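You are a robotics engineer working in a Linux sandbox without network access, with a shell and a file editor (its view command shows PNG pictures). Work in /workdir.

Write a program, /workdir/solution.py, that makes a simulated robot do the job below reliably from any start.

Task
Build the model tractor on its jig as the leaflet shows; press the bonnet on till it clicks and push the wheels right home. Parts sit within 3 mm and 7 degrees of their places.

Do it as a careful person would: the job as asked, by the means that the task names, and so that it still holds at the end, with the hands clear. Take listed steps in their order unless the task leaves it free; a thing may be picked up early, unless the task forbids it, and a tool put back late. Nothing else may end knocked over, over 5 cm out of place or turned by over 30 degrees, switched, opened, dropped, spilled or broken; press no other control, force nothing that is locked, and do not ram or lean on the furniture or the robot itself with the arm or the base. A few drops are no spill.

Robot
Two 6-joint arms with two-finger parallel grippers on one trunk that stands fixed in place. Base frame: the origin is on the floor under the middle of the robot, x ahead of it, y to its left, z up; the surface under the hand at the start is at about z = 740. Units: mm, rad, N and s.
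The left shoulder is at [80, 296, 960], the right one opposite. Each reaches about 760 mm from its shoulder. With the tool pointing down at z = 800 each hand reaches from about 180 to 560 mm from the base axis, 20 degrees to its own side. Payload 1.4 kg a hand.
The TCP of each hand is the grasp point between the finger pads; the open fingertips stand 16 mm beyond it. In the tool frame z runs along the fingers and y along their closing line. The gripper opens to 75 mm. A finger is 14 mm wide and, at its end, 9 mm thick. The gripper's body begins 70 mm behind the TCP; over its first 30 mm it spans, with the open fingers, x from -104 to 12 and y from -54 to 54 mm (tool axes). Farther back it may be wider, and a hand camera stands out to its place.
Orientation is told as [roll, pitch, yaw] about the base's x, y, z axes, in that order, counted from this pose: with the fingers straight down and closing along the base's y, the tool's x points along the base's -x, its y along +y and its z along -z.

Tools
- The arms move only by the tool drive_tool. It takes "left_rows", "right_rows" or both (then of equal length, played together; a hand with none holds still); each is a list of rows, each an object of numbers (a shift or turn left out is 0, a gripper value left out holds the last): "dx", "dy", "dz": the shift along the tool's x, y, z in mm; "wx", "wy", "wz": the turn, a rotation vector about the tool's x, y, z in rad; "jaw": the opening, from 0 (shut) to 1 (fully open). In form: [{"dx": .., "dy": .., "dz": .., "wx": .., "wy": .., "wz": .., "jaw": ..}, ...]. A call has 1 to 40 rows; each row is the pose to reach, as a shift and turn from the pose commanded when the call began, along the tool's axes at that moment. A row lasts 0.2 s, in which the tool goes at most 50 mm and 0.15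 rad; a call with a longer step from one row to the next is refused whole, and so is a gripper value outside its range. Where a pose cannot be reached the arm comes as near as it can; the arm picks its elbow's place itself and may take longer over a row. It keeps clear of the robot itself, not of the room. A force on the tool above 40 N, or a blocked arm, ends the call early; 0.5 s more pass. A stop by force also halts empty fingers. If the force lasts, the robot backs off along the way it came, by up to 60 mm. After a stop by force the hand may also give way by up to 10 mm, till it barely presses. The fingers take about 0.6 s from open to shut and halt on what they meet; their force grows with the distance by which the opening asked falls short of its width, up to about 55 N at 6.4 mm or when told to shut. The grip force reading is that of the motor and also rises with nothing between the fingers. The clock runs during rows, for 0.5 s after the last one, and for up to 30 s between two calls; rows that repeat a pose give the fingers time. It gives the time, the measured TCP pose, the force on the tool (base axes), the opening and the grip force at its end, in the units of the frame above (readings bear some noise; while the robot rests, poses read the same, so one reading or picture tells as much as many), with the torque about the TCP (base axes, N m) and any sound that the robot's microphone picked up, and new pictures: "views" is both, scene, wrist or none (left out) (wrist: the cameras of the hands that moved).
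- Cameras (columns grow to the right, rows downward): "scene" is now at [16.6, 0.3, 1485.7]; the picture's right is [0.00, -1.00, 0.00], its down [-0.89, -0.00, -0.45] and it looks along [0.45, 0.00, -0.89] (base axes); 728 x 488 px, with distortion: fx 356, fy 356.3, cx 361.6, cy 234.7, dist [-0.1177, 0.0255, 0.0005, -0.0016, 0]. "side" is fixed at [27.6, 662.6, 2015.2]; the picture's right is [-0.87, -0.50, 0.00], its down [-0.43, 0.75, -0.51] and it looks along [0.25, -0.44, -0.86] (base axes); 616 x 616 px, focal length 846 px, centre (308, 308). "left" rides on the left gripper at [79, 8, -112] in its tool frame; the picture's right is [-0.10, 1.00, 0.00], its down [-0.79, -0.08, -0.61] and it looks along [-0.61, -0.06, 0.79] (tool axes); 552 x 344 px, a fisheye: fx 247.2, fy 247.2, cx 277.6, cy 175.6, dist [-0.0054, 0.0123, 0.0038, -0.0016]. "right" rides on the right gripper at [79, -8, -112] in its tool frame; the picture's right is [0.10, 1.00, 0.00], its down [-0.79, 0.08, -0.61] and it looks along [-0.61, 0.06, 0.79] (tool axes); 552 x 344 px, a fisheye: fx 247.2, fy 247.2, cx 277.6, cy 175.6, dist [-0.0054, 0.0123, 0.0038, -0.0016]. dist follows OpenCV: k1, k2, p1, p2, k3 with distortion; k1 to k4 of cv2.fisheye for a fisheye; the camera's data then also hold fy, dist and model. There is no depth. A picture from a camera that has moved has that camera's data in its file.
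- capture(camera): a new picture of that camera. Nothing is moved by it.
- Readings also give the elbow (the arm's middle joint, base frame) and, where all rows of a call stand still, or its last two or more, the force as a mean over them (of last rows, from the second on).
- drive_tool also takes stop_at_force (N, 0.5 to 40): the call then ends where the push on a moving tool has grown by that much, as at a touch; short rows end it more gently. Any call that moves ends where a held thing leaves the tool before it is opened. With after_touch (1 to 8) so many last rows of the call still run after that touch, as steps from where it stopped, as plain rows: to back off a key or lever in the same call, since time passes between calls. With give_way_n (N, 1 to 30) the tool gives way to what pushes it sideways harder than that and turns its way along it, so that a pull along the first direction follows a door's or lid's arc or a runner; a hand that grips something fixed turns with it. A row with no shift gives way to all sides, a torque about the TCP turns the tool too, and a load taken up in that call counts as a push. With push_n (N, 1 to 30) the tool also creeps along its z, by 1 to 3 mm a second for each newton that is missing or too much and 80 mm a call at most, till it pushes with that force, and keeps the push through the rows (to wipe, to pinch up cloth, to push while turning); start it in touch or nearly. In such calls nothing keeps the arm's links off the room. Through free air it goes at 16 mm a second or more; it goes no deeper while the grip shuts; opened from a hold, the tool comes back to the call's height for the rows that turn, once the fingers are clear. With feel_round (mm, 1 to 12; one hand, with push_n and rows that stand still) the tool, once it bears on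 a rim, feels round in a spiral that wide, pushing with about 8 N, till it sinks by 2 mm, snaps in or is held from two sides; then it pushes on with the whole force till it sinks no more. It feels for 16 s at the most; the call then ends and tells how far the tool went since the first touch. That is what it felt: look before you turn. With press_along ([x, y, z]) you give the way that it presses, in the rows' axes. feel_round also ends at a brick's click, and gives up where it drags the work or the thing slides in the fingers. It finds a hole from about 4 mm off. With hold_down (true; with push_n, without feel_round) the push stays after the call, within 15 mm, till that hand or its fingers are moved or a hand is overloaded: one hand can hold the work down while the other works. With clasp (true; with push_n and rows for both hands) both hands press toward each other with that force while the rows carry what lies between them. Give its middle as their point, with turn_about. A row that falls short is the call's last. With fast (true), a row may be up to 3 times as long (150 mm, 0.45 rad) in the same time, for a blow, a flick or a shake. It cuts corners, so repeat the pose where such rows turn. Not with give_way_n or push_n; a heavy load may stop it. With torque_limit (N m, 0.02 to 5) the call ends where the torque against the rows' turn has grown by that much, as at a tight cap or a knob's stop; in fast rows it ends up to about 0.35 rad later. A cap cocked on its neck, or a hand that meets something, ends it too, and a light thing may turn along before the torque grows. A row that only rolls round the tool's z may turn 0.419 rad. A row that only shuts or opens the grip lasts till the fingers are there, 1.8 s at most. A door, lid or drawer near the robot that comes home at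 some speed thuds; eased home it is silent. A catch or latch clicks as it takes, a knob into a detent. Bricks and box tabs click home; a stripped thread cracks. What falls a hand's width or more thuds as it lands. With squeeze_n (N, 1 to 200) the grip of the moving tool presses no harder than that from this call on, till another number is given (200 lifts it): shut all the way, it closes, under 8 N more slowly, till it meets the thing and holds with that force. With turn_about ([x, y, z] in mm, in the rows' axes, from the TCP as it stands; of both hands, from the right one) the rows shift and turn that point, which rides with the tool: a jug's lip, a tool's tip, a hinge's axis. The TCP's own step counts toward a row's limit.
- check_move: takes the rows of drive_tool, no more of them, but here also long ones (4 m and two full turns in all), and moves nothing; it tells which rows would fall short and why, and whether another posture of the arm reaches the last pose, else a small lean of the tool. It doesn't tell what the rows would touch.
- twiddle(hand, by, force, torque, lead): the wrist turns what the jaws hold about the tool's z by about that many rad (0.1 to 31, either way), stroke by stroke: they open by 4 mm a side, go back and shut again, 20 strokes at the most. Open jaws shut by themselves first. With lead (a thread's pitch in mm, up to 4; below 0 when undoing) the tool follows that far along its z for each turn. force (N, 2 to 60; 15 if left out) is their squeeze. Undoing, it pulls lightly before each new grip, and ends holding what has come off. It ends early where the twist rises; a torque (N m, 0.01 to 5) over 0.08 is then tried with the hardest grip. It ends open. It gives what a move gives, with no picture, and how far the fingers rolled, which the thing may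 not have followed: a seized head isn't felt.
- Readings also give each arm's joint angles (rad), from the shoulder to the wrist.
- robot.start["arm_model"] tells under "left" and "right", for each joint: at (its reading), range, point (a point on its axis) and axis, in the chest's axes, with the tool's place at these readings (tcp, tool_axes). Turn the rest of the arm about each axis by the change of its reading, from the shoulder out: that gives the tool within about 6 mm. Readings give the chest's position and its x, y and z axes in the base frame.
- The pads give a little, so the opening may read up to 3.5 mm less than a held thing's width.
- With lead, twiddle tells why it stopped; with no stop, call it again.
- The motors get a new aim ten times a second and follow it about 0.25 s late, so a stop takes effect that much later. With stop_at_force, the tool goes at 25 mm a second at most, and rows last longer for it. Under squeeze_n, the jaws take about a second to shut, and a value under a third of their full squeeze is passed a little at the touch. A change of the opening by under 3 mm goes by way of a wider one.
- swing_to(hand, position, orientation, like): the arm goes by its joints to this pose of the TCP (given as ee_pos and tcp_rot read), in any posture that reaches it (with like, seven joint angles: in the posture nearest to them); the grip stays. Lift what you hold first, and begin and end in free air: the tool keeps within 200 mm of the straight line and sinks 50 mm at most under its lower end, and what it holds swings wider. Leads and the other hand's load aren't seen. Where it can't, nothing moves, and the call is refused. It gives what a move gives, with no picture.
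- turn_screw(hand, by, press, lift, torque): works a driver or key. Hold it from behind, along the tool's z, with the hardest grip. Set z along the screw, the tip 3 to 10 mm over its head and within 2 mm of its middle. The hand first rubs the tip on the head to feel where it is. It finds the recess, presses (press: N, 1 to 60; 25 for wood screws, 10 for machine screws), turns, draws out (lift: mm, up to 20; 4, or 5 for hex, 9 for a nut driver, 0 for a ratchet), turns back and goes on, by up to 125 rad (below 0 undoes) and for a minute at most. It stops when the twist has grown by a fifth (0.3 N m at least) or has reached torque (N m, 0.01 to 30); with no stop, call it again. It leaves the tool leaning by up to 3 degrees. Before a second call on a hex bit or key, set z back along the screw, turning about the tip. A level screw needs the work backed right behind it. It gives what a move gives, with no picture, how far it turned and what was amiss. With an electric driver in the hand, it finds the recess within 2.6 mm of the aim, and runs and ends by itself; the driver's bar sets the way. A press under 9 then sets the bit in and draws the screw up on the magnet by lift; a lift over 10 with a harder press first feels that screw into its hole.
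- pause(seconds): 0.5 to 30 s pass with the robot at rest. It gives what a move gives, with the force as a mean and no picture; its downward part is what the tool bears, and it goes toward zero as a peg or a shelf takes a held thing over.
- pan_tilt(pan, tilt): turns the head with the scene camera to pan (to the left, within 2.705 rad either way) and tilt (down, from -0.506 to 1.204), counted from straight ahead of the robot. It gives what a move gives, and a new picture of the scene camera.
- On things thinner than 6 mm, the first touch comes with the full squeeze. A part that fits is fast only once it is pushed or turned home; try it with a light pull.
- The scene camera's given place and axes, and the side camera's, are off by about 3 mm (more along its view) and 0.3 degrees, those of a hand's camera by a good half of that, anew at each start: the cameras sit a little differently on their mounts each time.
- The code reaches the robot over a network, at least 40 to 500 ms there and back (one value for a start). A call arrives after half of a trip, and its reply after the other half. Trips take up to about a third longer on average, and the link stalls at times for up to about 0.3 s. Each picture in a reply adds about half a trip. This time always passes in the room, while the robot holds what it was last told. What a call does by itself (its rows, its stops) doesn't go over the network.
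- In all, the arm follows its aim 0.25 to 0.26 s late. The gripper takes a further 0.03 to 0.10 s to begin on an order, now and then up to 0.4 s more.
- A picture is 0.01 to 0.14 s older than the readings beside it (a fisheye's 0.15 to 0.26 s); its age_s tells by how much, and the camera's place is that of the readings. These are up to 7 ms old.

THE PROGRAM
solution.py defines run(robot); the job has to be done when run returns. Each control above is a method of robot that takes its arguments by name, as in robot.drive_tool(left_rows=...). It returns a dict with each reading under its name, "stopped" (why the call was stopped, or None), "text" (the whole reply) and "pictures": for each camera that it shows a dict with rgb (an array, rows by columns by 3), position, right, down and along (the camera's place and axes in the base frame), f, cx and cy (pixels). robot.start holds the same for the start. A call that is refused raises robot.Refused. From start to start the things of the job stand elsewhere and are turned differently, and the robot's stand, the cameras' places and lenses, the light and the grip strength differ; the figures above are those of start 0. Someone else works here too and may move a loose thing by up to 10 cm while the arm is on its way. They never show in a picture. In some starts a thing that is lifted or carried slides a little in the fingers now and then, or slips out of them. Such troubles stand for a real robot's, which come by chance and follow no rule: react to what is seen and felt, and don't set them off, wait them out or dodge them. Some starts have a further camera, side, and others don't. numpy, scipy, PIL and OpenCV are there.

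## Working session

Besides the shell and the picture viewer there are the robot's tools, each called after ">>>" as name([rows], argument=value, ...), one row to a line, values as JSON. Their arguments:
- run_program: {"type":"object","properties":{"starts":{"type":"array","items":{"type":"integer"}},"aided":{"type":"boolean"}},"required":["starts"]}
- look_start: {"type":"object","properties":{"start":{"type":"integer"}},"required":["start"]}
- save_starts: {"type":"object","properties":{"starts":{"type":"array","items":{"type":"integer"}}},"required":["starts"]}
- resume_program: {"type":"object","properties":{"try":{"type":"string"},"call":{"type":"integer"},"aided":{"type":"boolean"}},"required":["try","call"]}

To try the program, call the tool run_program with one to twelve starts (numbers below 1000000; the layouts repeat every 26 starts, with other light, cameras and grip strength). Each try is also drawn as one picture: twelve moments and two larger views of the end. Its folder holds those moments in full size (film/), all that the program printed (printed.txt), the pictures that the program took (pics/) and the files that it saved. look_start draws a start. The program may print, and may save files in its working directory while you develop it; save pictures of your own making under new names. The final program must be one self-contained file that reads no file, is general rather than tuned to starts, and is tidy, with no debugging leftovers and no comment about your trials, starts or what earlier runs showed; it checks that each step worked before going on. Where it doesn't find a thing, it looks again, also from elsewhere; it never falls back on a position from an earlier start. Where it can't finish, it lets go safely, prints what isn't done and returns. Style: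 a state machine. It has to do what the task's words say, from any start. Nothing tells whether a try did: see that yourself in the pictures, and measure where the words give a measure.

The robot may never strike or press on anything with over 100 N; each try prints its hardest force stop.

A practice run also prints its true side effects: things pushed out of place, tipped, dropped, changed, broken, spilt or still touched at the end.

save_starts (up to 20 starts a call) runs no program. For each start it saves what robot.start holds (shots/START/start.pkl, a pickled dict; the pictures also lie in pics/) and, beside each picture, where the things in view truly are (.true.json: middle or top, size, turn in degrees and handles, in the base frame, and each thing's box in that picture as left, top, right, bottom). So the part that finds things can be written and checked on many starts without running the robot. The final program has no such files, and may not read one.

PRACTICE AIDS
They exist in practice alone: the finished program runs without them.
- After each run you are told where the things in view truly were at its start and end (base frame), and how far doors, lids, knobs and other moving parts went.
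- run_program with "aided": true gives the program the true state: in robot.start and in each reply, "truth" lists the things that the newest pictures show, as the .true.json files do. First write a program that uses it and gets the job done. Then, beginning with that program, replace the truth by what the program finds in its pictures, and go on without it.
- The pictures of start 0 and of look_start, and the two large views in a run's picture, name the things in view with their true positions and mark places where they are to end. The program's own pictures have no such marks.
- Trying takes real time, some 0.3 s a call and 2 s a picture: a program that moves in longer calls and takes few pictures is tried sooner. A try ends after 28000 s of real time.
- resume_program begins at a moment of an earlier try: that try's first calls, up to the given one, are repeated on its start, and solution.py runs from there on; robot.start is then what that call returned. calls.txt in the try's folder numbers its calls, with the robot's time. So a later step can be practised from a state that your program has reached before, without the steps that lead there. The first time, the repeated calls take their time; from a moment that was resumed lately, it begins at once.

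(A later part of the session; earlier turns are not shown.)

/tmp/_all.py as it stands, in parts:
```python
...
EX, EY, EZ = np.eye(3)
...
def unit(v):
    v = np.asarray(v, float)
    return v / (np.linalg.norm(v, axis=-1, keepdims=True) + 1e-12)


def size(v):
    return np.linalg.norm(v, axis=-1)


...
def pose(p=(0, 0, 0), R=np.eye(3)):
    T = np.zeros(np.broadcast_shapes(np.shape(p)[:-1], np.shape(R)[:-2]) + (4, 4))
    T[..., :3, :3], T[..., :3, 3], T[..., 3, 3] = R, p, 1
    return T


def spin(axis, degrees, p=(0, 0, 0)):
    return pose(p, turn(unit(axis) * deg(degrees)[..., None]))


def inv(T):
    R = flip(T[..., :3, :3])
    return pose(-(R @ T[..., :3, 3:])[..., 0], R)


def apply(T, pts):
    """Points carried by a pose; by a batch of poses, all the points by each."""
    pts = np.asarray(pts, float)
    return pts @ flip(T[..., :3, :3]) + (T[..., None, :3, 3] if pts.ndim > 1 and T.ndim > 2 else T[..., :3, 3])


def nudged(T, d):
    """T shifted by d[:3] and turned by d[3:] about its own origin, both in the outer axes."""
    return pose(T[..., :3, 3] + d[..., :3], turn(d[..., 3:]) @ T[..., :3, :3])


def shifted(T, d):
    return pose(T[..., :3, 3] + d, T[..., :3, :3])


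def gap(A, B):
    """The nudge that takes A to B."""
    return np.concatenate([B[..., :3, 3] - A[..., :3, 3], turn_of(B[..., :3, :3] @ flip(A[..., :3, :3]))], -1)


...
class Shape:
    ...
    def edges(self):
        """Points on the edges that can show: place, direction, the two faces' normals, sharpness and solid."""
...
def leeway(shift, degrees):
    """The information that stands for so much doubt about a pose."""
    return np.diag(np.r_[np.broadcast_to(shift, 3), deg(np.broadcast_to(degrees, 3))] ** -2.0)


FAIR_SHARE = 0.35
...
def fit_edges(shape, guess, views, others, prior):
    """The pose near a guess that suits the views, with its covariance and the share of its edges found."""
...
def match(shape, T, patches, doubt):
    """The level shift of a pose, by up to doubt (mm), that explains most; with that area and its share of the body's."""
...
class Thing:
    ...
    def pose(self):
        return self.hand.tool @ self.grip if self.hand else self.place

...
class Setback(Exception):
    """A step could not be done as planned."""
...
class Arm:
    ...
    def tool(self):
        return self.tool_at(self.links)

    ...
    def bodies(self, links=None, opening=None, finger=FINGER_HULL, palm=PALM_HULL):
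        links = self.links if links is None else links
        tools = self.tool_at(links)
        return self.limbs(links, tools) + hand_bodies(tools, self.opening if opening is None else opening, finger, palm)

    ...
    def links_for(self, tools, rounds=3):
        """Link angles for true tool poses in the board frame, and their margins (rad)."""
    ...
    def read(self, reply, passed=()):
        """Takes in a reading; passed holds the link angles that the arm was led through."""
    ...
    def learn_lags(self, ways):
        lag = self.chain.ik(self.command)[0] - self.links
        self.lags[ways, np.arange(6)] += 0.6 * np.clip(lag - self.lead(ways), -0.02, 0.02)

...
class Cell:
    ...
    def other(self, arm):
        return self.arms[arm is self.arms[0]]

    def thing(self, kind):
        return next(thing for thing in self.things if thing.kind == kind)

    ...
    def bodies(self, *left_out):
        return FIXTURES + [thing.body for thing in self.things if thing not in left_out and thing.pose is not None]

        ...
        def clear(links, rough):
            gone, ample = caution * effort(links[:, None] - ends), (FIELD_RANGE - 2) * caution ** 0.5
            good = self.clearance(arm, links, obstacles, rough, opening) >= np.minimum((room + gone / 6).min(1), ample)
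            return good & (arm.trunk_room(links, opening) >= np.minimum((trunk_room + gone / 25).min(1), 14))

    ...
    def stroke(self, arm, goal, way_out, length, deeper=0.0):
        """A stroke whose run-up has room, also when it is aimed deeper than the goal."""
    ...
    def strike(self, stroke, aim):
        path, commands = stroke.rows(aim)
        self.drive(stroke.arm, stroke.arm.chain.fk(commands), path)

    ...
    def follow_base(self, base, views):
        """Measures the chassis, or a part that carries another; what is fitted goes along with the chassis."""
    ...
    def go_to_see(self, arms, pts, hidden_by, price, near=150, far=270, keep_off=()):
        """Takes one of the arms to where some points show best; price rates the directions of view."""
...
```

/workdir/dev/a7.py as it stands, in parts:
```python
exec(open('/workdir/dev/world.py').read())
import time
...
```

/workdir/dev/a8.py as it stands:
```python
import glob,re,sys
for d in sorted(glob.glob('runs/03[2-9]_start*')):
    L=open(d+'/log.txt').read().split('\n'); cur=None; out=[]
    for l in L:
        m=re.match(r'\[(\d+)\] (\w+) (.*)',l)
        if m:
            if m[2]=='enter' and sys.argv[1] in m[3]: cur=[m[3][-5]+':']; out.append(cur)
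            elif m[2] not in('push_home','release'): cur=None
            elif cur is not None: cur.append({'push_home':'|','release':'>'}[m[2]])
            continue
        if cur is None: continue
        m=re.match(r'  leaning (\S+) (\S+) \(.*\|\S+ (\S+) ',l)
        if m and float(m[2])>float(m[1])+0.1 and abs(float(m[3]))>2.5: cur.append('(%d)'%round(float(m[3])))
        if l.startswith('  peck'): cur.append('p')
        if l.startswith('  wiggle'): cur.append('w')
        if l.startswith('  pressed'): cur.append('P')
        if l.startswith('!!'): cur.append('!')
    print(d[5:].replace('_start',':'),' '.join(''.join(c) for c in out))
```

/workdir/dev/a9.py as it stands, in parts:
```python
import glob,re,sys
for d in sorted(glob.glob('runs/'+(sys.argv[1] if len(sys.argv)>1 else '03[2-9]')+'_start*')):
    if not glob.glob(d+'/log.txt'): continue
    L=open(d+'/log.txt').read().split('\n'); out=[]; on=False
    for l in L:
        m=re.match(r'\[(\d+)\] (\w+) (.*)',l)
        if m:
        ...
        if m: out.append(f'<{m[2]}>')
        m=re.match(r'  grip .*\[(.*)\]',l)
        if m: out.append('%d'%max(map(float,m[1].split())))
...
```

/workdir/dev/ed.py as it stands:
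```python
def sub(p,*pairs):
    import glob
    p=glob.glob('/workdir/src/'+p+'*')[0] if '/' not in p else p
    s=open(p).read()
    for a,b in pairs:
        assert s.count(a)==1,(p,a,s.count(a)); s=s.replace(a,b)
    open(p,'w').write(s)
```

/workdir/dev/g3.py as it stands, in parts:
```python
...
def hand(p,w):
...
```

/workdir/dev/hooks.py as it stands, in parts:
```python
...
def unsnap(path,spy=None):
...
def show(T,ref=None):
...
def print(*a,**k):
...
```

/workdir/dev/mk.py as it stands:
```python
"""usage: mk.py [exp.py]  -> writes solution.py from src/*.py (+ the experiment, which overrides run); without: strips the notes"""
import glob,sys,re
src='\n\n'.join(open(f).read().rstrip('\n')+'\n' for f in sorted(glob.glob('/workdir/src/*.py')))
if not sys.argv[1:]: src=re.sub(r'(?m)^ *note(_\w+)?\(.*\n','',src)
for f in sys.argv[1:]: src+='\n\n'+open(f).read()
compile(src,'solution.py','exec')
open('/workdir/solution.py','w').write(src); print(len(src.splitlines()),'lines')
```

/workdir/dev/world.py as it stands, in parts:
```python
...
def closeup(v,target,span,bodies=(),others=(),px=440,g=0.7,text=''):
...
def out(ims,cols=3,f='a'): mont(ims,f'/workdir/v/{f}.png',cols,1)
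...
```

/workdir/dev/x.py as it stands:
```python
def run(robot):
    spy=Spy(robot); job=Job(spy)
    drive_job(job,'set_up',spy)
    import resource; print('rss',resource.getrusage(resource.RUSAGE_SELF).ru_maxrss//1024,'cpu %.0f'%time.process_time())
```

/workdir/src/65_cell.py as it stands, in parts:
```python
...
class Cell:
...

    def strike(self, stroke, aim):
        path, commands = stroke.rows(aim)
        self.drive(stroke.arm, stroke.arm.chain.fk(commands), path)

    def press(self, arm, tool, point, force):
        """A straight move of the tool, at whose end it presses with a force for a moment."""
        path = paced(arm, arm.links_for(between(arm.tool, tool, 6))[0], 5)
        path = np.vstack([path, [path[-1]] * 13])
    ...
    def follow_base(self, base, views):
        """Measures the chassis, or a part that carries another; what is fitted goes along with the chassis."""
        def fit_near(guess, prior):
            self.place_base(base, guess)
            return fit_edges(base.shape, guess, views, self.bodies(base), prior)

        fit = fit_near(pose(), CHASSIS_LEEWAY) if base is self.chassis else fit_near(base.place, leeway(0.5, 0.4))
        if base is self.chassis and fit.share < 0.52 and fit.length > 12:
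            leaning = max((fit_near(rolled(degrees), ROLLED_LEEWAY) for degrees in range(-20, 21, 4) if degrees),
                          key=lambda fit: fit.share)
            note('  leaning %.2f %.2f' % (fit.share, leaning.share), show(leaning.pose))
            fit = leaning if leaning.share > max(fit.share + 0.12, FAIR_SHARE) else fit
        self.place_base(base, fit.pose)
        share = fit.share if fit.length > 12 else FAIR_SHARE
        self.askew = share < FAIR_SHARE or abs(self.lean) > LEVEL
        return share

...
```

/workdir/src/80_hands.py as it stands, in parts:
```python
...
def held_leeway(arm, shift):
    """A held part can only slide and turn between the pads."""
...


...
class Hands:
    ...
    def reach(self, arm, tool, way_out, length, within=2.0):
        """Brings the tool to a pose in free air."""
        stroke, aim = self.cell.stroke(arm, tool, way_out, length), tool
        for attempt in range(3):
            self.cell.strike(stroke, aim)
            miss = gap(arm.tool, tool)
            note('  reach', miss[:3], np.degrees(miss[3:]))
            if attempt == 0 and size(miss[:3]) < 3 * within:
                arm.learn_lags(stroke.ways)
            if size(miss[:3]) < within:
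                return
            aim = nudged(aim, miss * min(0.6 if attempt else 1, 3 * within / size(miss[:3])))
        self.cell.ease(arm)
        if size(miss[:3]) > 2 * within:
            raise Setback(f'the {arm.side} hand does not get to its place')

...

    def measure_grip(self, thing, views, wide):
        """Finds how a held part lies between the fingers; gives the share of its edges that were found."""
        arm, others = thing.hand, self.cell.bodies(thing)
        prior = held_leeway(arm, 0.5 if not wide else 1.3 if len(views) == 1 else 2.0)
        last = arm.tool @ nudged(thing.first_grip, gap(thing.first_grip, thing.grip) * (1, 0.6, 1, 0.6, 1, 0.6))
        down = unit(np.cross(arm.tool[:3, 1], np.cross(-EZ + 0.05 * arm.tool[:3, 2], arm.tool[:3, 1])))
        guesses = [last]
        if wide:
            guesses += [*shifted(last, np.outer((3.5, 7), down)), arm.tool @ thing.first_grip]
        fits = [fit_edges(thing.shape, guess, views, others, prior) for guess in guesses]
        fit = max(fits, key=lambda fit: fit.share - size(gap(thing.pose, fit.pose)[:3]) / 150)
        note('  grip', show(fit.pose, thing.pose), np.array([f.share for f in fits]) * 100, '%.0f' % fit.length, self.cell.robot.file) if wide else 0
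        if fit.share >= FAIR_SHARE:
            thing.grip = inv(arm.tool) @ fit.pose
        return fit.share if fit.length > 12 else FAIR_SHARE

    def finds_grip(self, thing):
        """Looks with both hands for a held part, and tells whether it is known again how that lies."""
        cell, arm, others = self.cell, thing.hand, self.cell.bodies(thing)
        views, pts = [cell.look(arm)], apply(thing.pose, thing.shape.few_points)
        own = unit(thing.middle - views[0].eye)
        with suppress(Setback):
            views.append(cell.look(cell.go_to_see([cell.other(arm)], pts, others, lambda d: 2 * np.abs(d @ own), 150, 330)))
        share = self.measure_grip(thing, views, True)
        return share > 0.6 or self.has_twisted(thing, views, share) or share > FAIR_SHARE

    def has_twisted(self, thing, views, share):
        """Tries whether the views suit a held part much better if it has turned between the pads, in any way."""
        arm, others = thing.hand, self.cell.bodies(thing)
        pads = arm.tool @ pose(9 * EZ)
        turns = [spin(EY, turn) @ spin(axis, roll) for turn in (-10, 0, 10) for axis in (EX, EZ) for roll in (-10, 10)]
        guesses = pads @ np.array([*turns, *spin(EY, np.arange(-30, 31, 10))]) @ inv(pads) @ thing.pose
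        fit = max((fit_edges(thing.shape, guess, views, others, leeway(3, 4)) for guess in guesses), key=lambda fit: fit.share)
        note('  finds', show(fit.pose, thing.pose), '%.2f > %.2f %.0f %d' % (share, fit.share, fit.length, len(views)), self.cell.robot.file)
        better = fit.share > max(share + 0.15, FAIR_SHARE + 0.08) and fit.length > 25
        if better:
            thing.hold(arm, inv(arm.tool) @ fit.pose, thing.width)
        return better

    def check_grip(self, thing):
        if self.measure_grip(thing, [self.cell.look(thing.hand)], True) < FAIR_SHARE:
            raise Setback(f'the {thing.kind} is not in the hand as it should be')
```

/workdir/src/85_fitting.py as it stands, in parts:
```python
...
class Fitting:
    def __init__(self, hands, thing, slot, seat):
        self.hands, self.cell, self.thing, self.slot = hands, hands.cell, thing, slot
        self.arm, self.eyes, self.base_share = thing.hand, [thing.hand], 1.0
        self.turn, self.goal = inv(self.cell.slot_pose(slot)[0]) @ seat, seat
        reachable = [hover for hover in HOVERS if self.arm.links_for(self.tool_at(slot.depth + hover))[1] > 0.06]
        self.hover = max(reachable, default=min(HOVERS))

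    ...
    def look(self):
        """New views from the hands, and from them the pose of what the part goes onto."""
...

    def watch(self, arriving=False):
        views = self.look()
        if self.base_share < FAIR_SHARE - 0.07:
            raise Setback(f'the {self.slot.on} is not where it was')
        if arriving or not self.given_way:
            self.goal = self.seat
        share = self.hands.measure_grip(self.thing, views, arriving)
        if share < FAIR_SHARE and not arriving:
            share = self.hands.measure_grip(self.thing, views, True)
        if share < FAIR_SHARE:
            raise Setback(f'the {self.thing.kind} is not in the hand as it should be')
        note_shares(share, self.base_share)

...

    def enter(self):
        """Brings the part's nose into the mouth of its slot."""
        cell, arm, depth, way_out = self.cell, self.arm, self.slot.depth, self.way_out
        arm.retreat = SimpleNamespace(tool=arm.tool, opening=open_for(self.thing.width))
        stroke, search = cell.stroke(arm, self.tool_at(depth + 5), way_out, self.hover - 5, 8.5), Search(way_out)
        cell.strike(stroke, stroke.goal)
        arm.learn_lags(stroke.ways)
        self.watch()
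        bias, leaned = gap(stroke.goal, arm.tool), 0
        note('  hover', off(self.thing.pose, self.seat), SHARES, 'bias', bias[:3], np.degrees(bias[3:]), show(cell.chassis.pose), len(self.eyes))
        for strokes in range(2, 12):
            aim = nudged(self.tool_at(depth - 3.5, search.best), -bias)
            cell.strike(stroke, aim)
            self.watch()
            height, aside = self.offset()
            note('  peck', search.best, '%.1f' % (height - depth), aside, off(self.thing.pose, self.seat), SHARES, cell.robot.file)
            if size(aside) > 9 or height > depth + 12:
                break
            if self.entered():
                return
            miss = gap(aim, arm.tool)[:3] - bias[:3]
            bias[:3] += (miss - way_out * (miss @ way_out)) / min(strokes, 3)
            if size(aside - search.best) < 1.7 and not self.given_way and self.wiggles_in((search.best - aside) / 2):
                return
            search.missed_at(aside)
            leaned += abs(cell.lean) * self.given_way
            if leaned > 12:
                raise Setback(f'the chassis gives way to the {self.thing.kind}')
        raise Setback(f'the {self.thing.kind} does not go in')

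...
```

```bash
cd /workdir; python3 - <<'E'
import re
s=open('src/80_hands.py').read()
a=s.index('    def measure_grip'); b=s.index('    def check_grip')
s=s[:a]+'''    def measure_grip(self, thing, views, wide):
        """Finds how a held part lies between the fingers; gives the share of its edges that were found."""
        arm, others = thing.hand, self.cell.bodies(thing)
        prior = held_leeway(arm, 0.5 if not wide else 1.3 if len(views) == 1 else 2.0)
        last = arm.tool @ nudged(thing.first_grip, gap(thing.first_grip, thing.grip) * (1, 0.6, 1, 0.6, 1, 0.6))
        down = unit(np.cross(arm.tool[:3, 1], np.cross(-EZ + 0.05 * arm.tool[:3, 2], arm.tool[:3, 1])))
        guesses = [last]
        if wide:
            guesses += [*shifted(last, np.outer((3.5, 7), down)), arm.tool @ thing.first_grip]
        fits = [fit_edges(thing.shape, guess, views, others, prior) for guess in guesses]
        fit = max(fits, key=lambda fit: fit.share - size(gap(thing.pose, fit.pose)[:3]) / 150)
        note('  grip', show(fit.pose, thing.pose), np.array([f.share for f in fits]) * 100, '%.0f' % fit.length, self.cell.robot.file) if wide else 0
        if wide and fit.share < 0.55 and fit.length > 12:
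            twisted = self.twisted_fit(thing, views)
            note('  finds', show(twisted.pose, thing.pose), '%.2f > %.2f %.0f %d' % (fit.share, twisted.share, twisted.length, len(views)))
            if twisted.share > max(fit.share + 0.18, FAIR_SHARE + 0.08) and twisted.length > 25:
                fit, thing.first_grip = twisted, inv(arm.tool) @ twisted.pose
        if fit.share >= FAIR_SHARE:
            thing.grip = inv(arm.tool) @ fit.pose
        return fit.share if fit.length > 12 else FAIR_SHARE

    def twisted_fit(self, thing, views):
        """The best fit of a held part if it has turned far between the pads, or rolled on its edges."""
        pads, others = thing.hand.tool @ pose(9 * EZ), self.cell.bodies(thing)
        rolls = [spin(EY, turn) @ spin(axis, roll) for turn, axis, roll in product((-10, 0, 10), (EX, EZ), (-10, 10))]
        guesses = pads @ np.array([*rolls, *spin(EY, np.arange(-30, 31, 10))]) @ inv(pads) @ thing.pose
        fits = [fit_edges(thing.shape, guess, views, others, leeway(3, 4)) for guess in guesses]
        return max(fits, key=lambda fit: fit.share)

    def finds_grip(self, thing):
        """Looks with both hands for a held part, and tells whether it is known again how that lies."""
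        cell, arm = self.cell, thing.hand
        views, pts = [cell.look(arm)], apply(thing.pose, thing.shape.few_points)
        own = unit(thing.middle - views[0].eye)
        with suppress(Setback):
            views.append(cell.look(cell.go_to_see([cell.other(arm)], pts, cell.bodies(thing),
                                                  lambda d: 2 * np.abs(d @ own), 150, 330)))
        return self.measure_grip(thing, views, True) > FAIR_SHARE

'''+s[b:]
open('src/80_hands.py','w').write(s)
exec(open('dev/ed.py').read())
sub('85_',("""        self.arm, self.eyes, self.base_share = thing.hand, [thing.hand], 1.0
""","""        self.arm, self.eyes, self.planned_grip = thing.hand, [thing.hand], thing.first_grip
        self.share = self.base_share = 1.0
"""),
("""        if share < FAIR_SHARE and not arriving:
            share = self.hands.measure_grip(self.thing, views, True)
        if share < FAIR_SHARE:
""","""        if share < max(FAIR_SHARE, self.share - 0.14) and not arriving:
            share = self.hands.measure_grip(self.thing, views, True)
        self.share = share
        if share < FAIR_SHARE:
"""),
("""        cell.strike(stroke, stroke.goal)
        arm.learn_lags(stroke.ways)
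        self.watch()
""","""        self.strike(stroke, stroke.goal)
        arm.learn_lags(stroke.ways)
"""),
("""            cell.strike(stroke, aim)
            self.watch()
""","""            self.strike(stroke, aim)
"""),
("""    def enter(self):""","""    def strike(self, stroke, aim):
        if self.thing.first_grip is not self.planned_grip:
            raise Setback(f'the {self.thing.kind} has turned in the hand')
        self.cell.strike(stroke, aim)
        self.watch()

    def enter(self):"""))
E
grep -n "" src/85_fitting.py | sed -n 100,140p
python3 dev/mk.py dev/hooks.py dev/x.py
cat > /tmp/t.py <<'E'
exec(open('/workdir/dev/world.py').read())
import time
fs=[f for f in sorted(glob.glob('/workdir/runs/03[346]_start*/snap_*_plan.pkl'))]
_n=[]
def note(*a): _n.append(a)
K=[]
for d in sorted(glob.glob('/workdir/runs/03[346]_start*')):
    if not os.path.exists(d+'/log.txt'): continue
    L=open(d+'/log.txt').read().split('\n')
    for i,l in enumerate(L):
        m=re.match(r'  grip .*\[(.*)\]',l)
        if m and max(map(float,m[1].split()))<55 and L[i+1].startswith('  plan') and L[i-1].startswith('  width'):
            n=re.match(r'\[(\d+)\]',L[i+2])
            if n: K.append(f'{d}/snap_{int(n[1]):04d}_plan.pkl')
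print(len(K))
for f in K[int(sys.argv[1])::2]:
    job=unsnap(f)[0]; c=job.cell; c.robot=SimpleNamespace(file=''); p=job.part
    if not p.hand: continue
    g=p.first_grip; _n.clear(); sh=job.hands.measure_grip(p,c.views[-1:],True)
    print(p.kind,p.width,'%.2f'%sh,p.first_grip is not g,f[14:-9].replace('start','').replace('snap_',''),*(_n[-1][1:3] if len(_n)>1 else ''),flush=True)
E
export OMP_NUM_THREADS=1; (timeout 400 python3 /tmp/t.py 0 > /tmp/o0 2>&1 & timeout 400 python3 /tmp/t.py 1 > /tmp/o1 2>&1; wait); cat /tmp/o0 /tmp/o1 | cut -c1-130 | sort | head -70
```

```text
100:    def strike(self, stroke, aim):
101:        if self.thing.first_grip is not self.planned_grip:
102:            raise Setback(f'the {self.thing.kind} has turned in the hand')
103:        self.cell.strike(stroke, aim)
104:        self.watch()
105:
106:    def enter(self):
107:        """Brings the part's nose into the mouth of its slot."""
108:        cell, arm, depth, way_out = self.cell, self.arm, self.slot.depth, self.way_out
109:        arm.retreat = SimpleNamespace(tool=arm.tool, opening=open_for(self.thing.width))
110:        stroke, search = cell.stroke(arm, self.tool_at(depth + 5), way_out, self.hover - 5, 8.5), Search(way_out)
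111:        self.strike(stroke, stroke.goal)
112:        arm.learn_lags(stroke.ways)
113:        bias, leaned = gap(stroke.goal, arm.tool), 0
114:        note('  hover', off(self.thing.pose, self.seat), SHARES, 'bias', bias[:3], np.degrees(bias[3:]), show(cell.chassis.pose), len(self.eyes))
115:        for strokes in range(2, 12):
116:            aim = nudged(self.tool_at(depth - 3.5, search.best), -bias)
117:            self.strike(stroke, aim)
118:            height, aside = self.offset()
119:            note('  peck', search.best, '%.1f' % (height - depth), aside, off(self.thing.pose, self.seat), SHARES, cell.robot.file)
120:            if size(aside) > 9 or height > depth + 12:
121:                break
122:            if self.entered():
123:                return
124:            miss = gap(aim, arm.tool)[:3] - bias[:3]
125:            bias[:3] += (miss - way_out * (miss @ way_out)) / min(strokes, 3)
126:            if size(aside - search.best) < 1.7 and not self.given_way and self.wiggles_in((search.best - aside) / 2):
127:                return
128:            search.missed_at(aside)
129:            leaned += abs(cell.lean) * self.given_way
130:            if leaned > 12:
131:                raise Setback(f'the chassis gives way to the {self.thing.kind}')
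132:        raise Setback(f'the {self.thing.kind} does not go in')
133:
134:    def wiggles_in(self, toward):
135:        """Wiggles the part on the mouth of its slot, for as long as it sinks."""
136:        for _ in range(3):
137:            height = self.offset()[0]
138:            self.cell.wiggle(self.arm, shifted(self.arm.tool, toward - 5.5 * self.way_out), self.way_out)
139:            self.watch()
140:            note('  wiggle %.1f' % (self.offset()[0] - self.slot.depth), self.offset()[1], SHARES, show(self.cell.chassis.pose))
3023 lines
59
59
bonnet 36.2 0.45 False 033_13/0237 (-3.7 -0.6 3.2|3.5 1.9 4.9) 0.45 > 0.49 144 1
bonnet 36.2 0.50 False 034_106/0157 (-0.1 0.1 0.2|0.2 -0.0 -0.3) 0.50 > 0.50 188 1
bonnet 36.2 0.54 False 033_13/0265 (0.1 0.3 -0.0|0.0 0.2 -0.3) 0.54 > 0.55 149 1
engine 21.8 0.54 False 036_146/0115 (-0.7 -0.0 -0.3|-0.5 1.2 1.5) 0.54 > 0.55 87 1
engine 21.8 0.55 False 034_126/0099
engine 21.8 0.56 False 033_7/0112
engine 21.8 0.56 False 036_147/0094
engine 21.8 0.57 False 033_4/0100
engine 21.8 0.58 False 033_13/0187
engine 47.6 0.42 False 034_120/0098 (1.4 0.4 0.9|0.9 -0.8 -1.3) 0.42 > 0.42 137 1
engine 47.6 0.42 False 034_124/0112 (0.2 0.1 -0.2|0.4 0.3 -0.1) 0.42 > 0.42 120 1
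engine 47.6 0.48 False 036_146/0098 (0.2 -0.2 -0.0|-0.6 -0.6 -0.3) 0.48 > 0.48 138 1
engine 47.6 0.52 False 036_150/0102 (-0.0 -0.1 0.1|-0.4 0.2 -0.1) 0.52 > 0.51 125 1
exhaust 11.6 0.46 False 033_7/0238 (0.2 -2.0 -1.6|0.7 -0.1 8.1) 0.46 > 0.48 62 1
exhaust 11.6 0.52 False 033_13/0312 (0.1 0.5 -0.7|-0.3 0.0 0.0) 0.52 > 0.52 60 1
exhaust 11.6 0.53 False 034_106/0211 (0.3 -1.1 -1.5|-0.1 -0.6 -0.6) 0.53 > 0.53 50 1
exhaust 11.6 0.55 False 034_125/0181 (-0.0 1.5 2.4|-0.6 0.3 9.9) 0.55 > 0.58 52 1
front wheel 11.9 0.49 False 034_122/0559 (2.1 0.3 0.4|8.9 5.2 -5.5) 0.49 > 0.54 73 1
front wheel 11.9 0.52 False 034_126/0500 (0.3 4.8 -3.1|29.8 0.6 0.2) 0.52 > 0.57 67 1
front wheel 11.9 0.59 False 036_147/0752
front wheel 11.9 0.62 False 033_11/0579
front wheel 11.9 0.68 True 033_13/0715 (-0.2 -3.0 5.8|9.4 2.6 2.3) 0.48 > 0.68 107 1
front wheel 47.0 0.35 False 033_14/0493
front wheel 47.0 0.35 False 033_25/0712
front wheel 47.0 0.35 False 033_9/0613
front wheel 47.0 0.35 False 034_105/0594
front wheel 47.0 0.35 False 034_119/0591
front wheel 47.0 0.35 False 034_122/0721
front wheel 47.0 0.47 False 033_7/0623 (-0.9 -0.3 -0.4|2.5 -20.2 0.1) 0.47 > 0.55 44 1
front wheel 47.0 0.52 False 034_122/0576 (0.3 0.2 -0.3|8.9 0.5 0.5) 0.52 > 0.54 198 1
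front wheel 47.0 0.53 False 034_119/0536 (0.0 -0.1 0.1|-8.1 0.0 2.2) 0.53 > 0.55 173 1
front wheel 47.0 0.53 False 034_120/1259 (-0.8 -0.3 -0.6|7.7 -7.4 4.7) 0.53 > 0.55 175 1
front wheel 47.0 0.53 False 036_137/0638 (0.6 0.1 -0.5|0.4 -8.8 0.6) 0.53 > 0.59 66 1
front wheel 47.0 0.54 False 033_13/0702 (-0.3 -0.0 -0.2|8.2 -1.8 -0.6) 0.54 > 0.55 186 1
front wheel 47.0 0.54 False 033_4/0496 (0.5 0.1 0.6|-2.0 0.4 -1.5) 0.54 > 0.55 193 1
mudguard 3.0 0.45 False 036_146/0533 (1.7 3.7 3.9|10.0 -8.4 -2.5) 0.45 > 0.67 17 1
mudguard 3.6 0.53 False 036_147/0567 (1.3 -5.2 4.9|-7.7 0.8 2.6) 0.53 > 0.55 82 1
mudguard 63.8 0.54 False 033_13/0623 (1.1 0.2 -0.8|0.5 -1.3 0.2) 0.54 > 0.53 189 1
seat 27.1 0.39 False 034_104/0252 (-0.2 -1.1 0.0|-2.7 0.5 0.3) 0.39 > 0.40 130 1
seat 27.1 0.42 False 033_13/0414 (0.0 -1.4 1.2|2.5 0.3 -1.3) 0.42 > 0.43 110 1
seat 27.1 0.45 False 033_13/0442 (-1.1 0.2 -1.3|0.5 3.7 -0.9) 0.45 > 0.47 71 1
seat 27.1 0.46 False 033_25/0272 (-0.2 -3.1 0.9|-2.3 -0.5 1.2) 0.46 > 0.49 107 1
seat 27.1 0.46 False 033_7/0306 (2.5 -0.5 1.5|-1.4 -8.3 -0.0) 0.46 > 0.48 66 1
seat 27.1 0.47 False 033_4/0284 (-0.3 -1.0 -0.3|-1.7 0.9 0.7) 0.47 > 0.48 125 1
seat 27.1 0.47 False 034_106/0317 (0.2 -0.5 0.6|1.4 -0.7 -0.6) 0.47 > 0.48 108 1
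seat 27.1 0.48 False 033_12/0261 (0.2 0.2 0.3|-0.3 -0.7 -0.1) 0.48 > 0.49 130 1
seat 27.1 0.48 False 036_137/0275 (0.1 -0.1 0.6|-0.2 -0.5 -0.4) 0.48 > 0.49 73 1
seat 27.1 0.48 False 036_146/0265 (-0.3 -0.8 -0.1|-2.2 0.5 -2.4) 0.48 > 0.48 125 1
seat 27.1 0.49 False 033_7/0280 (-0.1 -0.4 0.7|2.6 0.0 0.1) 0.49 > 0.50 108 1
seat 27.1 0.50 False 033_9/0261 (-0.7 -0.9 0.2|-2.9 2.3 0.2) 0.50 > 0.53 116 1
seat 27.1 0.50 False 034_120/0330 (0.1 -0.7 0.6|1.4 -0.4 0.1) 0.50 > 0.50 108 1
seat 27.1 0.50 False 034_121/0294 (-0.2 -0.7 -0.2|-1.3 0.7 0.9) 0.50 > 0.52 127 1
seat 27.1 0.50 False 036_133/0250 (-0.9 -1.5 -0.4|-2.8 2.5 -2.2) 0.50 > 0.51 129 1
seat 27.1 0.51 False 036_137/0249 (-0.1 -0.7 0.9|2.4 0.1 -0.4) 0.51 > 0.52 108 1
seat 27.1 0.52 False 036_147/0239 (-0.4 -1.4 -0.5|-2.6 1.1 -0.9) 0.52 > 0.54 128 1
seat 27.1 0.55 False 034_105/0283 (-0.1 -1.9 -1.0|-1.6 0.2 0.0) 0.55 > 0.55 121 1
seat 27.1 0.55 False 036_146/0313
seat 27.1 0.56 False 034_125/0248
seat 4.8 0.50 False 034_126/0258 (9.8 1.0 -0.8|1.7 -18.2 0.6) 0.50 > 0.67 86 1
```

```bash
cd /workdir; awk '/^\[70[0-9]\]/{f=1} f{print; n++} n>42{exit}' runs/033_start13/log.txt | cut -c1-150; echo; awk '/take seat/{f=1} f{print; n++} n>22{exit}' runs/034_start126/log.txt | cut -c1-150
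cat > /tmp/t.py <<'E'
exec(open('/workdir/dev/world.py').read())
ims=[]
for f in ('033_start13/snap_0715_plan','034_start126/snap_0258_plan'):
    job=unsnap(f'/workdir/runs/{f}.pkl')[0]; c=job.cell; p=job.part; v=c.views[-1]; t=job.hands.twisted_fit(p,[v])
    ims+=[closeup(v,p.middle,90,[(p.shape,T)],c.bodies(p),px=400) for T in (p.pose,t.pose)]
out(ims,4)
E
OMP_NUM_THREADS=1 timeout 300 python3 /tmp/t.py
```

```text
[702] hand_over front wheel, right
  grip (0.5 0.0 0.3|0.0 0.8 0.0) [42.1 41.7 16.9 42.5] 190 pics/757_right.png
  refit (7.5 0.2 -1.0|-0.0 0.1 0.1) 0.46 47 pics/760_left.png
  reach [-0.4  0.5  1.4] [-0.1  0.2  0.3]
  width 12.6 of 11.9 (-1.1 0.3 2.1|0.2 -0.0 0.3)
  grip (0.5 0.1 0.4|0.0 0.3 0.1) [47.  45.7 46.9 47. ] 78 pics/767_left.png
  plan 0.4 insert/left
[715] insert front wheel, right
  leaning 0.48 0.48 (0.8 -0.3 0.5|0.2 -0.7 0.2)
  grip (-0.0 0.4 2.4|-0.1 0.2 -0.4) [53.8 51.9 51.9 52. ] 132 pics/778_right.png
[725] enter front wheel, right
  leaning 0.48 0.48 (0.6 -0.2 0.5|0.2 -0.7 0.3)
  hover [18.5 1.3 -5.5|0.2 0.2 -0.1] 0.55 bias [-3.2  1.2 -5.3] [0.2 0.2 0.1] base 0.48 (-0.0 -0.3 0.1|0.1 -0.1 0.3) 2
  leaning 0.47 0.47 (0.5 -0.2 0.5|0.2 -0.5 0.4)
  peck [0. 0. 0.] 0.8 [-0.   1.3  1.6] [17.2 1.4 1.7|0.4 -0.8 0.4] 0.55 0.47 pics/786_right.png
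  leaning 0.48 0.47 (0.6 -0.2 0.4|0.2 -0.5 0.4)
  peck [0. 0. 0.] 0.7 [-0.   0.4  1.1] [17.1 0.5 1.2|0.1 -0.8 0.6] 0.56 0.48 pics/790_right.png
  leaning 0.47 0.47 (0.6 -0.2 0.5|0.2 -0.4 0.5)
  wiggle 0.5 [-0.   2.   2.5] 0.55 0.47 (0.2 -0.3 0.1|0.1 -0.0 0.4)
  leaning 0.47 0.47 (0.7 -0.2 0.5|0.2 -0.5 0.5)
  peck [ 0.  -0.  -0.1] 0.8 [-0.   0.5 -0.1] [17.2 0.7 0.0|0.3 -0.8 0.4] 0.55 0.47 pics/798_right.png
  leaning 0.47 0.48 (0.6 -0.3 0.6|0.2 -0.3 0.6)
  wiggle 0.7 [-0.   1.4  0.9] 0.54 0.47 (0.1 -0.3 0.1|0.0 -0.0 0.5)
  leaning 0.47 0.48 (0.7 -0.2 0.6|0.3 -0.5 0.6)
  peck [ 0.  -0.3  0. ] 0.8 [ 0.  -1.   0.4] [17.2 -0.8 0.5|0.2 -0.5 0.5] 0.56 0.47 pics/806_right.png
  leaning 0.47 0.48 (0.5 -0.2 0.7|0.2 -0.2 0.6)
  wiggle 0.7 [-0.  -0.   1.5] 0.55 0.47 (0.1 -0.3 0.1|0.0 -0.0 0.5)
  leaning 0.48 0.48 (0.7 -0.3 0.5|0.2 -0.5 0.6)
  peck [ 0.  -0.1 -0.1] 0.7 [ 0.  -0.1 -0.3] [17.1 0.1 -0.2|0.2 -0.6 0.5] 0.56 0.48 pics/815_right.png
  leaning 0.46 0.47 (0.6 -0.2 0.6|0.2 -0.3 0.5)
  wiggle 0.7 [-0.   0.8  0.6] 0.55 0.46 (0.2 -0.2 0.1|0.1 -0.0 0.5)
  leaning 0.47 0.48 (0.6 -0.2 0.6|0.2 -0.4 0.6)
  peck [ 0.  -0.1 -0.1] 0.8 [ 0.  -1.1 -0.8] [17.2 -0.9 -0.7|0.2 -0.8 0.5] 0.57 0.47 pics/823_right.png
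  leaning 0.47 0.48 (0.6 -0.3 0.6|0.2 -0.3 0.6)
  wiggle 0.6 [-0.   0.3  1.2] 0.57 0.47 (0.2 -0.3 0.1|0.0 -0.0 0.5)
  leaning 0.47 0.48 (0.6 -0.2 0.6|0.2 -0.3 0.6)
  peck [-0.   0.   0.1] 0.7 [-0.   0.1 -0.5] [17.1 0.3 -0.4|0.3 -0.9 0.4] 0.58 0.47 pics/831_right.png
  leaning 0.47 0.48 (0.5 -0.4 0.6|0.2 -0.2 0.6)
  wiggle 0.7 [-0.   1.5  1.4] 0.57 0.47 (0.2 -0.5 0.1|0.0 -0.0 0.5)
  leaning 0.47 0.47 (0.6 -0.2 0.5|0.2 -0.3 0.5)
  peck [-0.  -0.1  0.5] 0.7 [ 0.  -0.4 -0.4] [17.1 -0.2 -0.3|0.2 -0.6 0.3] 0.56 0.47 pics/839_right.png
  leaning 0.47 0.47 (0.5 -0.3 0.5|0.2 -0.3 0.5)
  wiggle 0.6 [-0.   0.5  0.4] 0.56 0.47 (0.1 -0.3 0.1|0.1 -0.0 0.4)

[247] take seat
  refit (0.2 0.2 0.3|0.2 -0.7 0.6) 0.69 110 pics/284_left.png
  reach [ 3.4 -0.3  0. ] [ 0.2 -0.8 -0.1]
  reach [-0.8 -0.2  0.1] [-0.1  0.2 -0.1]
  width 4.7 of 4.8 (-0.8 1.5 0.6|-0.5 -0.1 0.0)
  grip (-0.3 0.2 1.0|-0.0 -1.5 0.2) [49.9 47.7 26.2 49.9] 99 pics/293_left.png
  plan 0.0 insert/left
[258] insert seat
  grip (4.5 0.2 0.1|0.2 -9.5 -0.0) [58.1 57.2 54.5 57.9] 176 pics/299_right.png
[264] enter seat
  hover [1.7 -3.8 14.1|-0.5 -2.0 -0.2] 0.59 0.66 bias [ 0.7 -3.5  0.1] [-0.6 -0.7 -0.1] (-0.5 0.2 -0.0|0.1 -0.1 -0.2) 2
  peck [ 0.  0. -0.] -3.3 [0.  0.8 0. ] [0.0 0.8 5.7|0.1 -0.5 0.1] 0.64 0.65 pics/308_right.png
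[272] push_home seat
  SHORT row 5: the arm would meet the other arm; short by 4.0 mm and 0.0 rad; another posture of the arm reaches the l
!! push_home: the left arm cannot go that way
[273] recover seat
  grip (0.7 -0.1 -0.4|-0.1 -0.3 0.0) [63.7 64.1 63.  60.8] 182 pics/315_right.png
  board [ 0.1 -0.1] 0.05
  plan 2.1 insert/left
[284] insert seat
  grip (-0.0 -0.0 0.4|-0.2 -1.3 0.1) [64.4 64.2 64.  62.5] 172 pics/326_right.png
[290] enter seat
  hover [0.4 1.1 10.6|0.5 0.3 0.2] 0.63 0.64 bias [ 0.6  0.9 -3.4] [0.3 0.1 0.1] (-0.6 0.3 0.1|-0.0 -0.1 -0.3) 2
```

View /workdir/v/a.png

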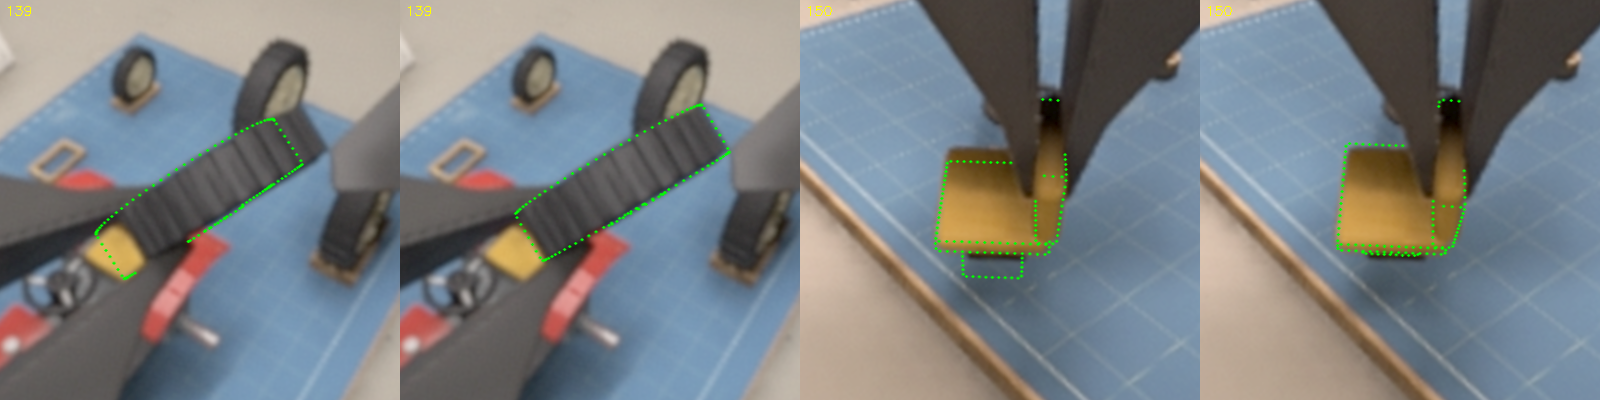

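```bash
cd /workdir; python3 - <<'E'
s=open('src/80_hands.py').read()
a=s.index('    def twisted_fit'); b=s.index('    def finds_grip')
s=s[:a]+'''    def twisted_fit(self, thing, views):
        """The best fit of a held part if it has slid or turned far between the pads, or rolled on its edges."""
        pads, others = thing.hand.tool @ pose(9 * EZ), self.cell.bodies(thing)

        def best(changes, prior):
            guesses = pads @ np.array(changes) @ inv(pads) @ thing.pose
            return max((fit_edges(thing.shape, T, views, others, prior) for T in guesses), key=lambda fit: fit.share)

        slid = best([*spin(EY, np.arange(-30, 31, 10)), *pose(6 * np.array([EX, -EX, EZ, -EZ]))],
                    held_leeway(thing.hand, 2.5))
        rolled_over = best([spin(EY, turn) @ spin(axis, roll)
                            for turn, axis, roll in product((-10, 0, 10), (EX, EZ), (-10, 10))], leeway(3, 4))
        return rolled_over if rolled_over.share > slid.share + 0.07 else slid

'''+s[b:]
s=s.replace("fit.share + 0.18, FAIR","fit.share + 0.15, FAIR")
open('src/80_hands.py','w').write(s)
E
python3 dev/mk.py dev/hooks.py dev/x.py
cat > /tmp/t2.py <<'E'
exec(open('/workdir/dev/world.py').read())
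for f,k,ks in (('036_start147/snap_0534_recover',10,(0,2,8)),('034_start120/snap_0491_recover',26,(2,4,10))):
  for j in ks:
    job=unsnap(f'/workdir/runs/{f}.pkl')[0]; c=job.cell; c.robot=SimpleNamespace(file=''); p=job.part; arm=job.fitting.arm
    V=c.views[-k:][j:j+2]; p.hand=arm; tool=V[0].cam@inv(arm.mount); arm.q=arm.links_for(tool)[0]; arm.slack*=0
    c.follow_base(c.chassis,V); sh=job.hands.measure_grip(p,V,True)
for f in ('033_start13/snap_0715_plan','034_start126/snap_0258_plan','036_start133/snap_0514_recover','036_start146/snap_0533_plan'):
    job=unsnap(f'/workdir/runs/{f}.pkl')[0]; c=job.cell; c.robot=SimpleNamespace(file=''); job.hands.measure_grip(job.part,c.views[-1:],True)
E
export OMP_NUM_THREADS=1; timeout 300 python3 /tmp/t2.py | grep finds
sed -i "s#^for f in K.*#for f in K:#" /tmp/t.py;  timeout 400 python3 /tmp/t.py 0 | awk '{for(i=1;i<=NF;i++) if($i==">") print $(i+1)-$(i-1), $0}' | sort -n | tail -7
```

```text
3029 lines
  finds (-0.8 -4.5 -2.0|-7.8 1.0 1.4) 0.46 > 0.73 135 2
  finds (-0.4 -4.6 -2.1|-8.1 0.9 0.6) 0.40 > 0.70 129 2
  finds (0.8 3.8 -2.7|10.5 -0.3 1.3) 0.46 > 0.69 138 2
  finds (0.5 3.5 -2.5|9.4 -0.1 0.1) 0.44 > 0.72 122 2
  finds (-0.0 3.9 7.5|-30.0 0.8 -0.2) 0.48 > 0.61 93 1
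  finds (8.2 0.1 1.0|0.0 -18.5 -0.0) 0.50 > 0.65 87 1
  finds (-10.2 -0.0 0.8|0.0 19.1 -0.1) 0.31 > 0.52 92 1
  finds (1.7 3.7 3.9|10.0 -8.4 -2.5) 0.45 > 0.67 17 1
```

```bash
cd /workdir; python3 - <<'E'
exec(open('dev/ed.py').read())
sub('80_',("""        return rolled_over if rolled_over.share > slid.share + 0.07 else slid
""","""        rolled_over.share -= 0.07  # it is the less likely
        return max(slid, rolled_over, key=lambda fit: fit.share)
"""),("fit.share + 0.15, FAIR","fit.share + 0.12, FAIR"))
E
python3 dev/mk.py dev/hooks.py dev/x.py
cat > dev/a10.py <<'E'
exec(open('/workdir/dev/world.py').read())
_n=[]
def note(*a): _n.append(a)
K=[]
for d in sorted(glob.glob('/workdir/runs/03[346]_start*')):
    if not os.path.exists(d+'/log.txt'): continue
    L=open(d+'/log.txt').read().split('\n')
    for i,l in enumerate(L[:-3]):
        m=re.match(r'  grip .*\[(.*)\]',l)
        if m and max(map(float,m[1].split()))<55:
            n=re.match(r'\[(\d+)\]',L[i+2]); e=re.match(r'\[(\d+)\] enter',L[i+1])
            if n and L[i+1].startswith('  plan') and L[i-1].startswith('  width'): K.append((f'{d}/snap_{int(n[1]):04d}_plan.pkl',1))
            if e: K.append((f'{d}/snap_{int(e[1]):04d}_enter.pkl',2))
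for f,k in K[int(sys.argv[1])::2]:
    job=unsnap(f)[0]; c=job.cell; c.robot=SimpleNamespace(file=''); p=job.part
    if not p.hand: continue
    g=p.first_grip; _n.clear(); sh=job.hands.measure_grip(p,c.views[-(k if k==1 else len(job.fitting.eyes)):],True)
    print(p.kind,p.width,'%.2f'%sh,p.first_grip is not g,f[14:-4].replace('start','').replace('snap_',''),*(_n[-1][1:3] if len(_n)>1 else ''),flush=True)
E
export OMP_NUM_THREADS=1; (timeout 500 python3 dev/a10.py 0 > /tmp/o0 2>&1 & timeout 500 python3 dev/a10.py 1 > /tmp/o1 2>&1; wait); cat /tmp/o0 /tmp/o1 | wc -l;  cat /tmp/o0 /tmp/o1 | awk '{for(i=1;i<=NF;i++) if($i==">") print $(i+1)-$(i-1), $0}' | sort -n | tail -12 | cut -c1-140
```

```text
3030 lines
97
0.02 seat 27.1 0.39 False 034_104/0252_plan (-0.1 -1.6 -0.3|-3.3 0.1 0.1) 0.39 > 0.41 128 1
0.02 seat 27.1 0.45 False 033_13/0442_plan (0.1 0.9 -3.8|2.1 0.0 -0.1) 0.45 > 0.47 76 1
0.02 seat 27.1 0.46 False 033_25/0272_plan (-0.1 -3.8 1.8|0.3 -0.1 -0.1) 0.46 > 0.48 108 1
0.02 seat 27.1 0.51 False 036_137/0249_plan (-0.1 -1.4 1.0|1.7 -0.1 -0.1) 0.51 > 0.53 107 1
0.03 steering wheel 33.8 0.49 False 034_119/0295_enter (-0.1 8.8 2.9|3.8 0.1 0.0) 0.49 > 0.52 166 2
0.04 front wheel 47.0 0.47 False 033_7/0623_plan (-1.4 -0.1 -0.1|0.0 -11.5 -0.0) 0.47 > 0.51 42 1
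0.05 front wheel 11.9 0.52 False 034_126/0500_plan (0.1 2.0 -2.6|10.2 0.0 -0.0) 0.52 > 0.57 69 1
0.07 front wheel 47.0 0.53 False 036_137/0638_plan (1.1 0.0 -1.0|-0.0 -16.7 0.0) 0.53 > 0.60 64 1
0.07 steering wheel 33.8 0.40 False 034_119/0352_enter (-0.1 2.1 2.6|10.5 0.1 0.1) 0.40 > 0.47 123 2
0.13 front wheel 11.9 0.61 True 033_13/0715_plan (-0.0 3.9 7.5|-30.0 0.8 -0.2) 0.48 > 0.61 93 1
0.15 mudguard 3.0 0.45 False 036_146/0533_plan (1.7 3.7 3.9|10.0 -8.4 -2.5) 0.45 > 0.60 17 1
0.15 seat 4.8 0.65 True 034_126/0258_plan (8.2 0.1 1.0|0.0 -18.5 -0.0) 0.50 > 0.65 87 1
```

```bash
cd /workdir; sed -i "/SKIP/d" dev/hooks.py; python3 dev/mk.py dev/hooks.py dev/x.py
df -h /workdir | tail -1; du -sh runs
```

```text
3029 lines
/dev/vda        252G  7.5G   74G  10% /
5.8G	runs
```

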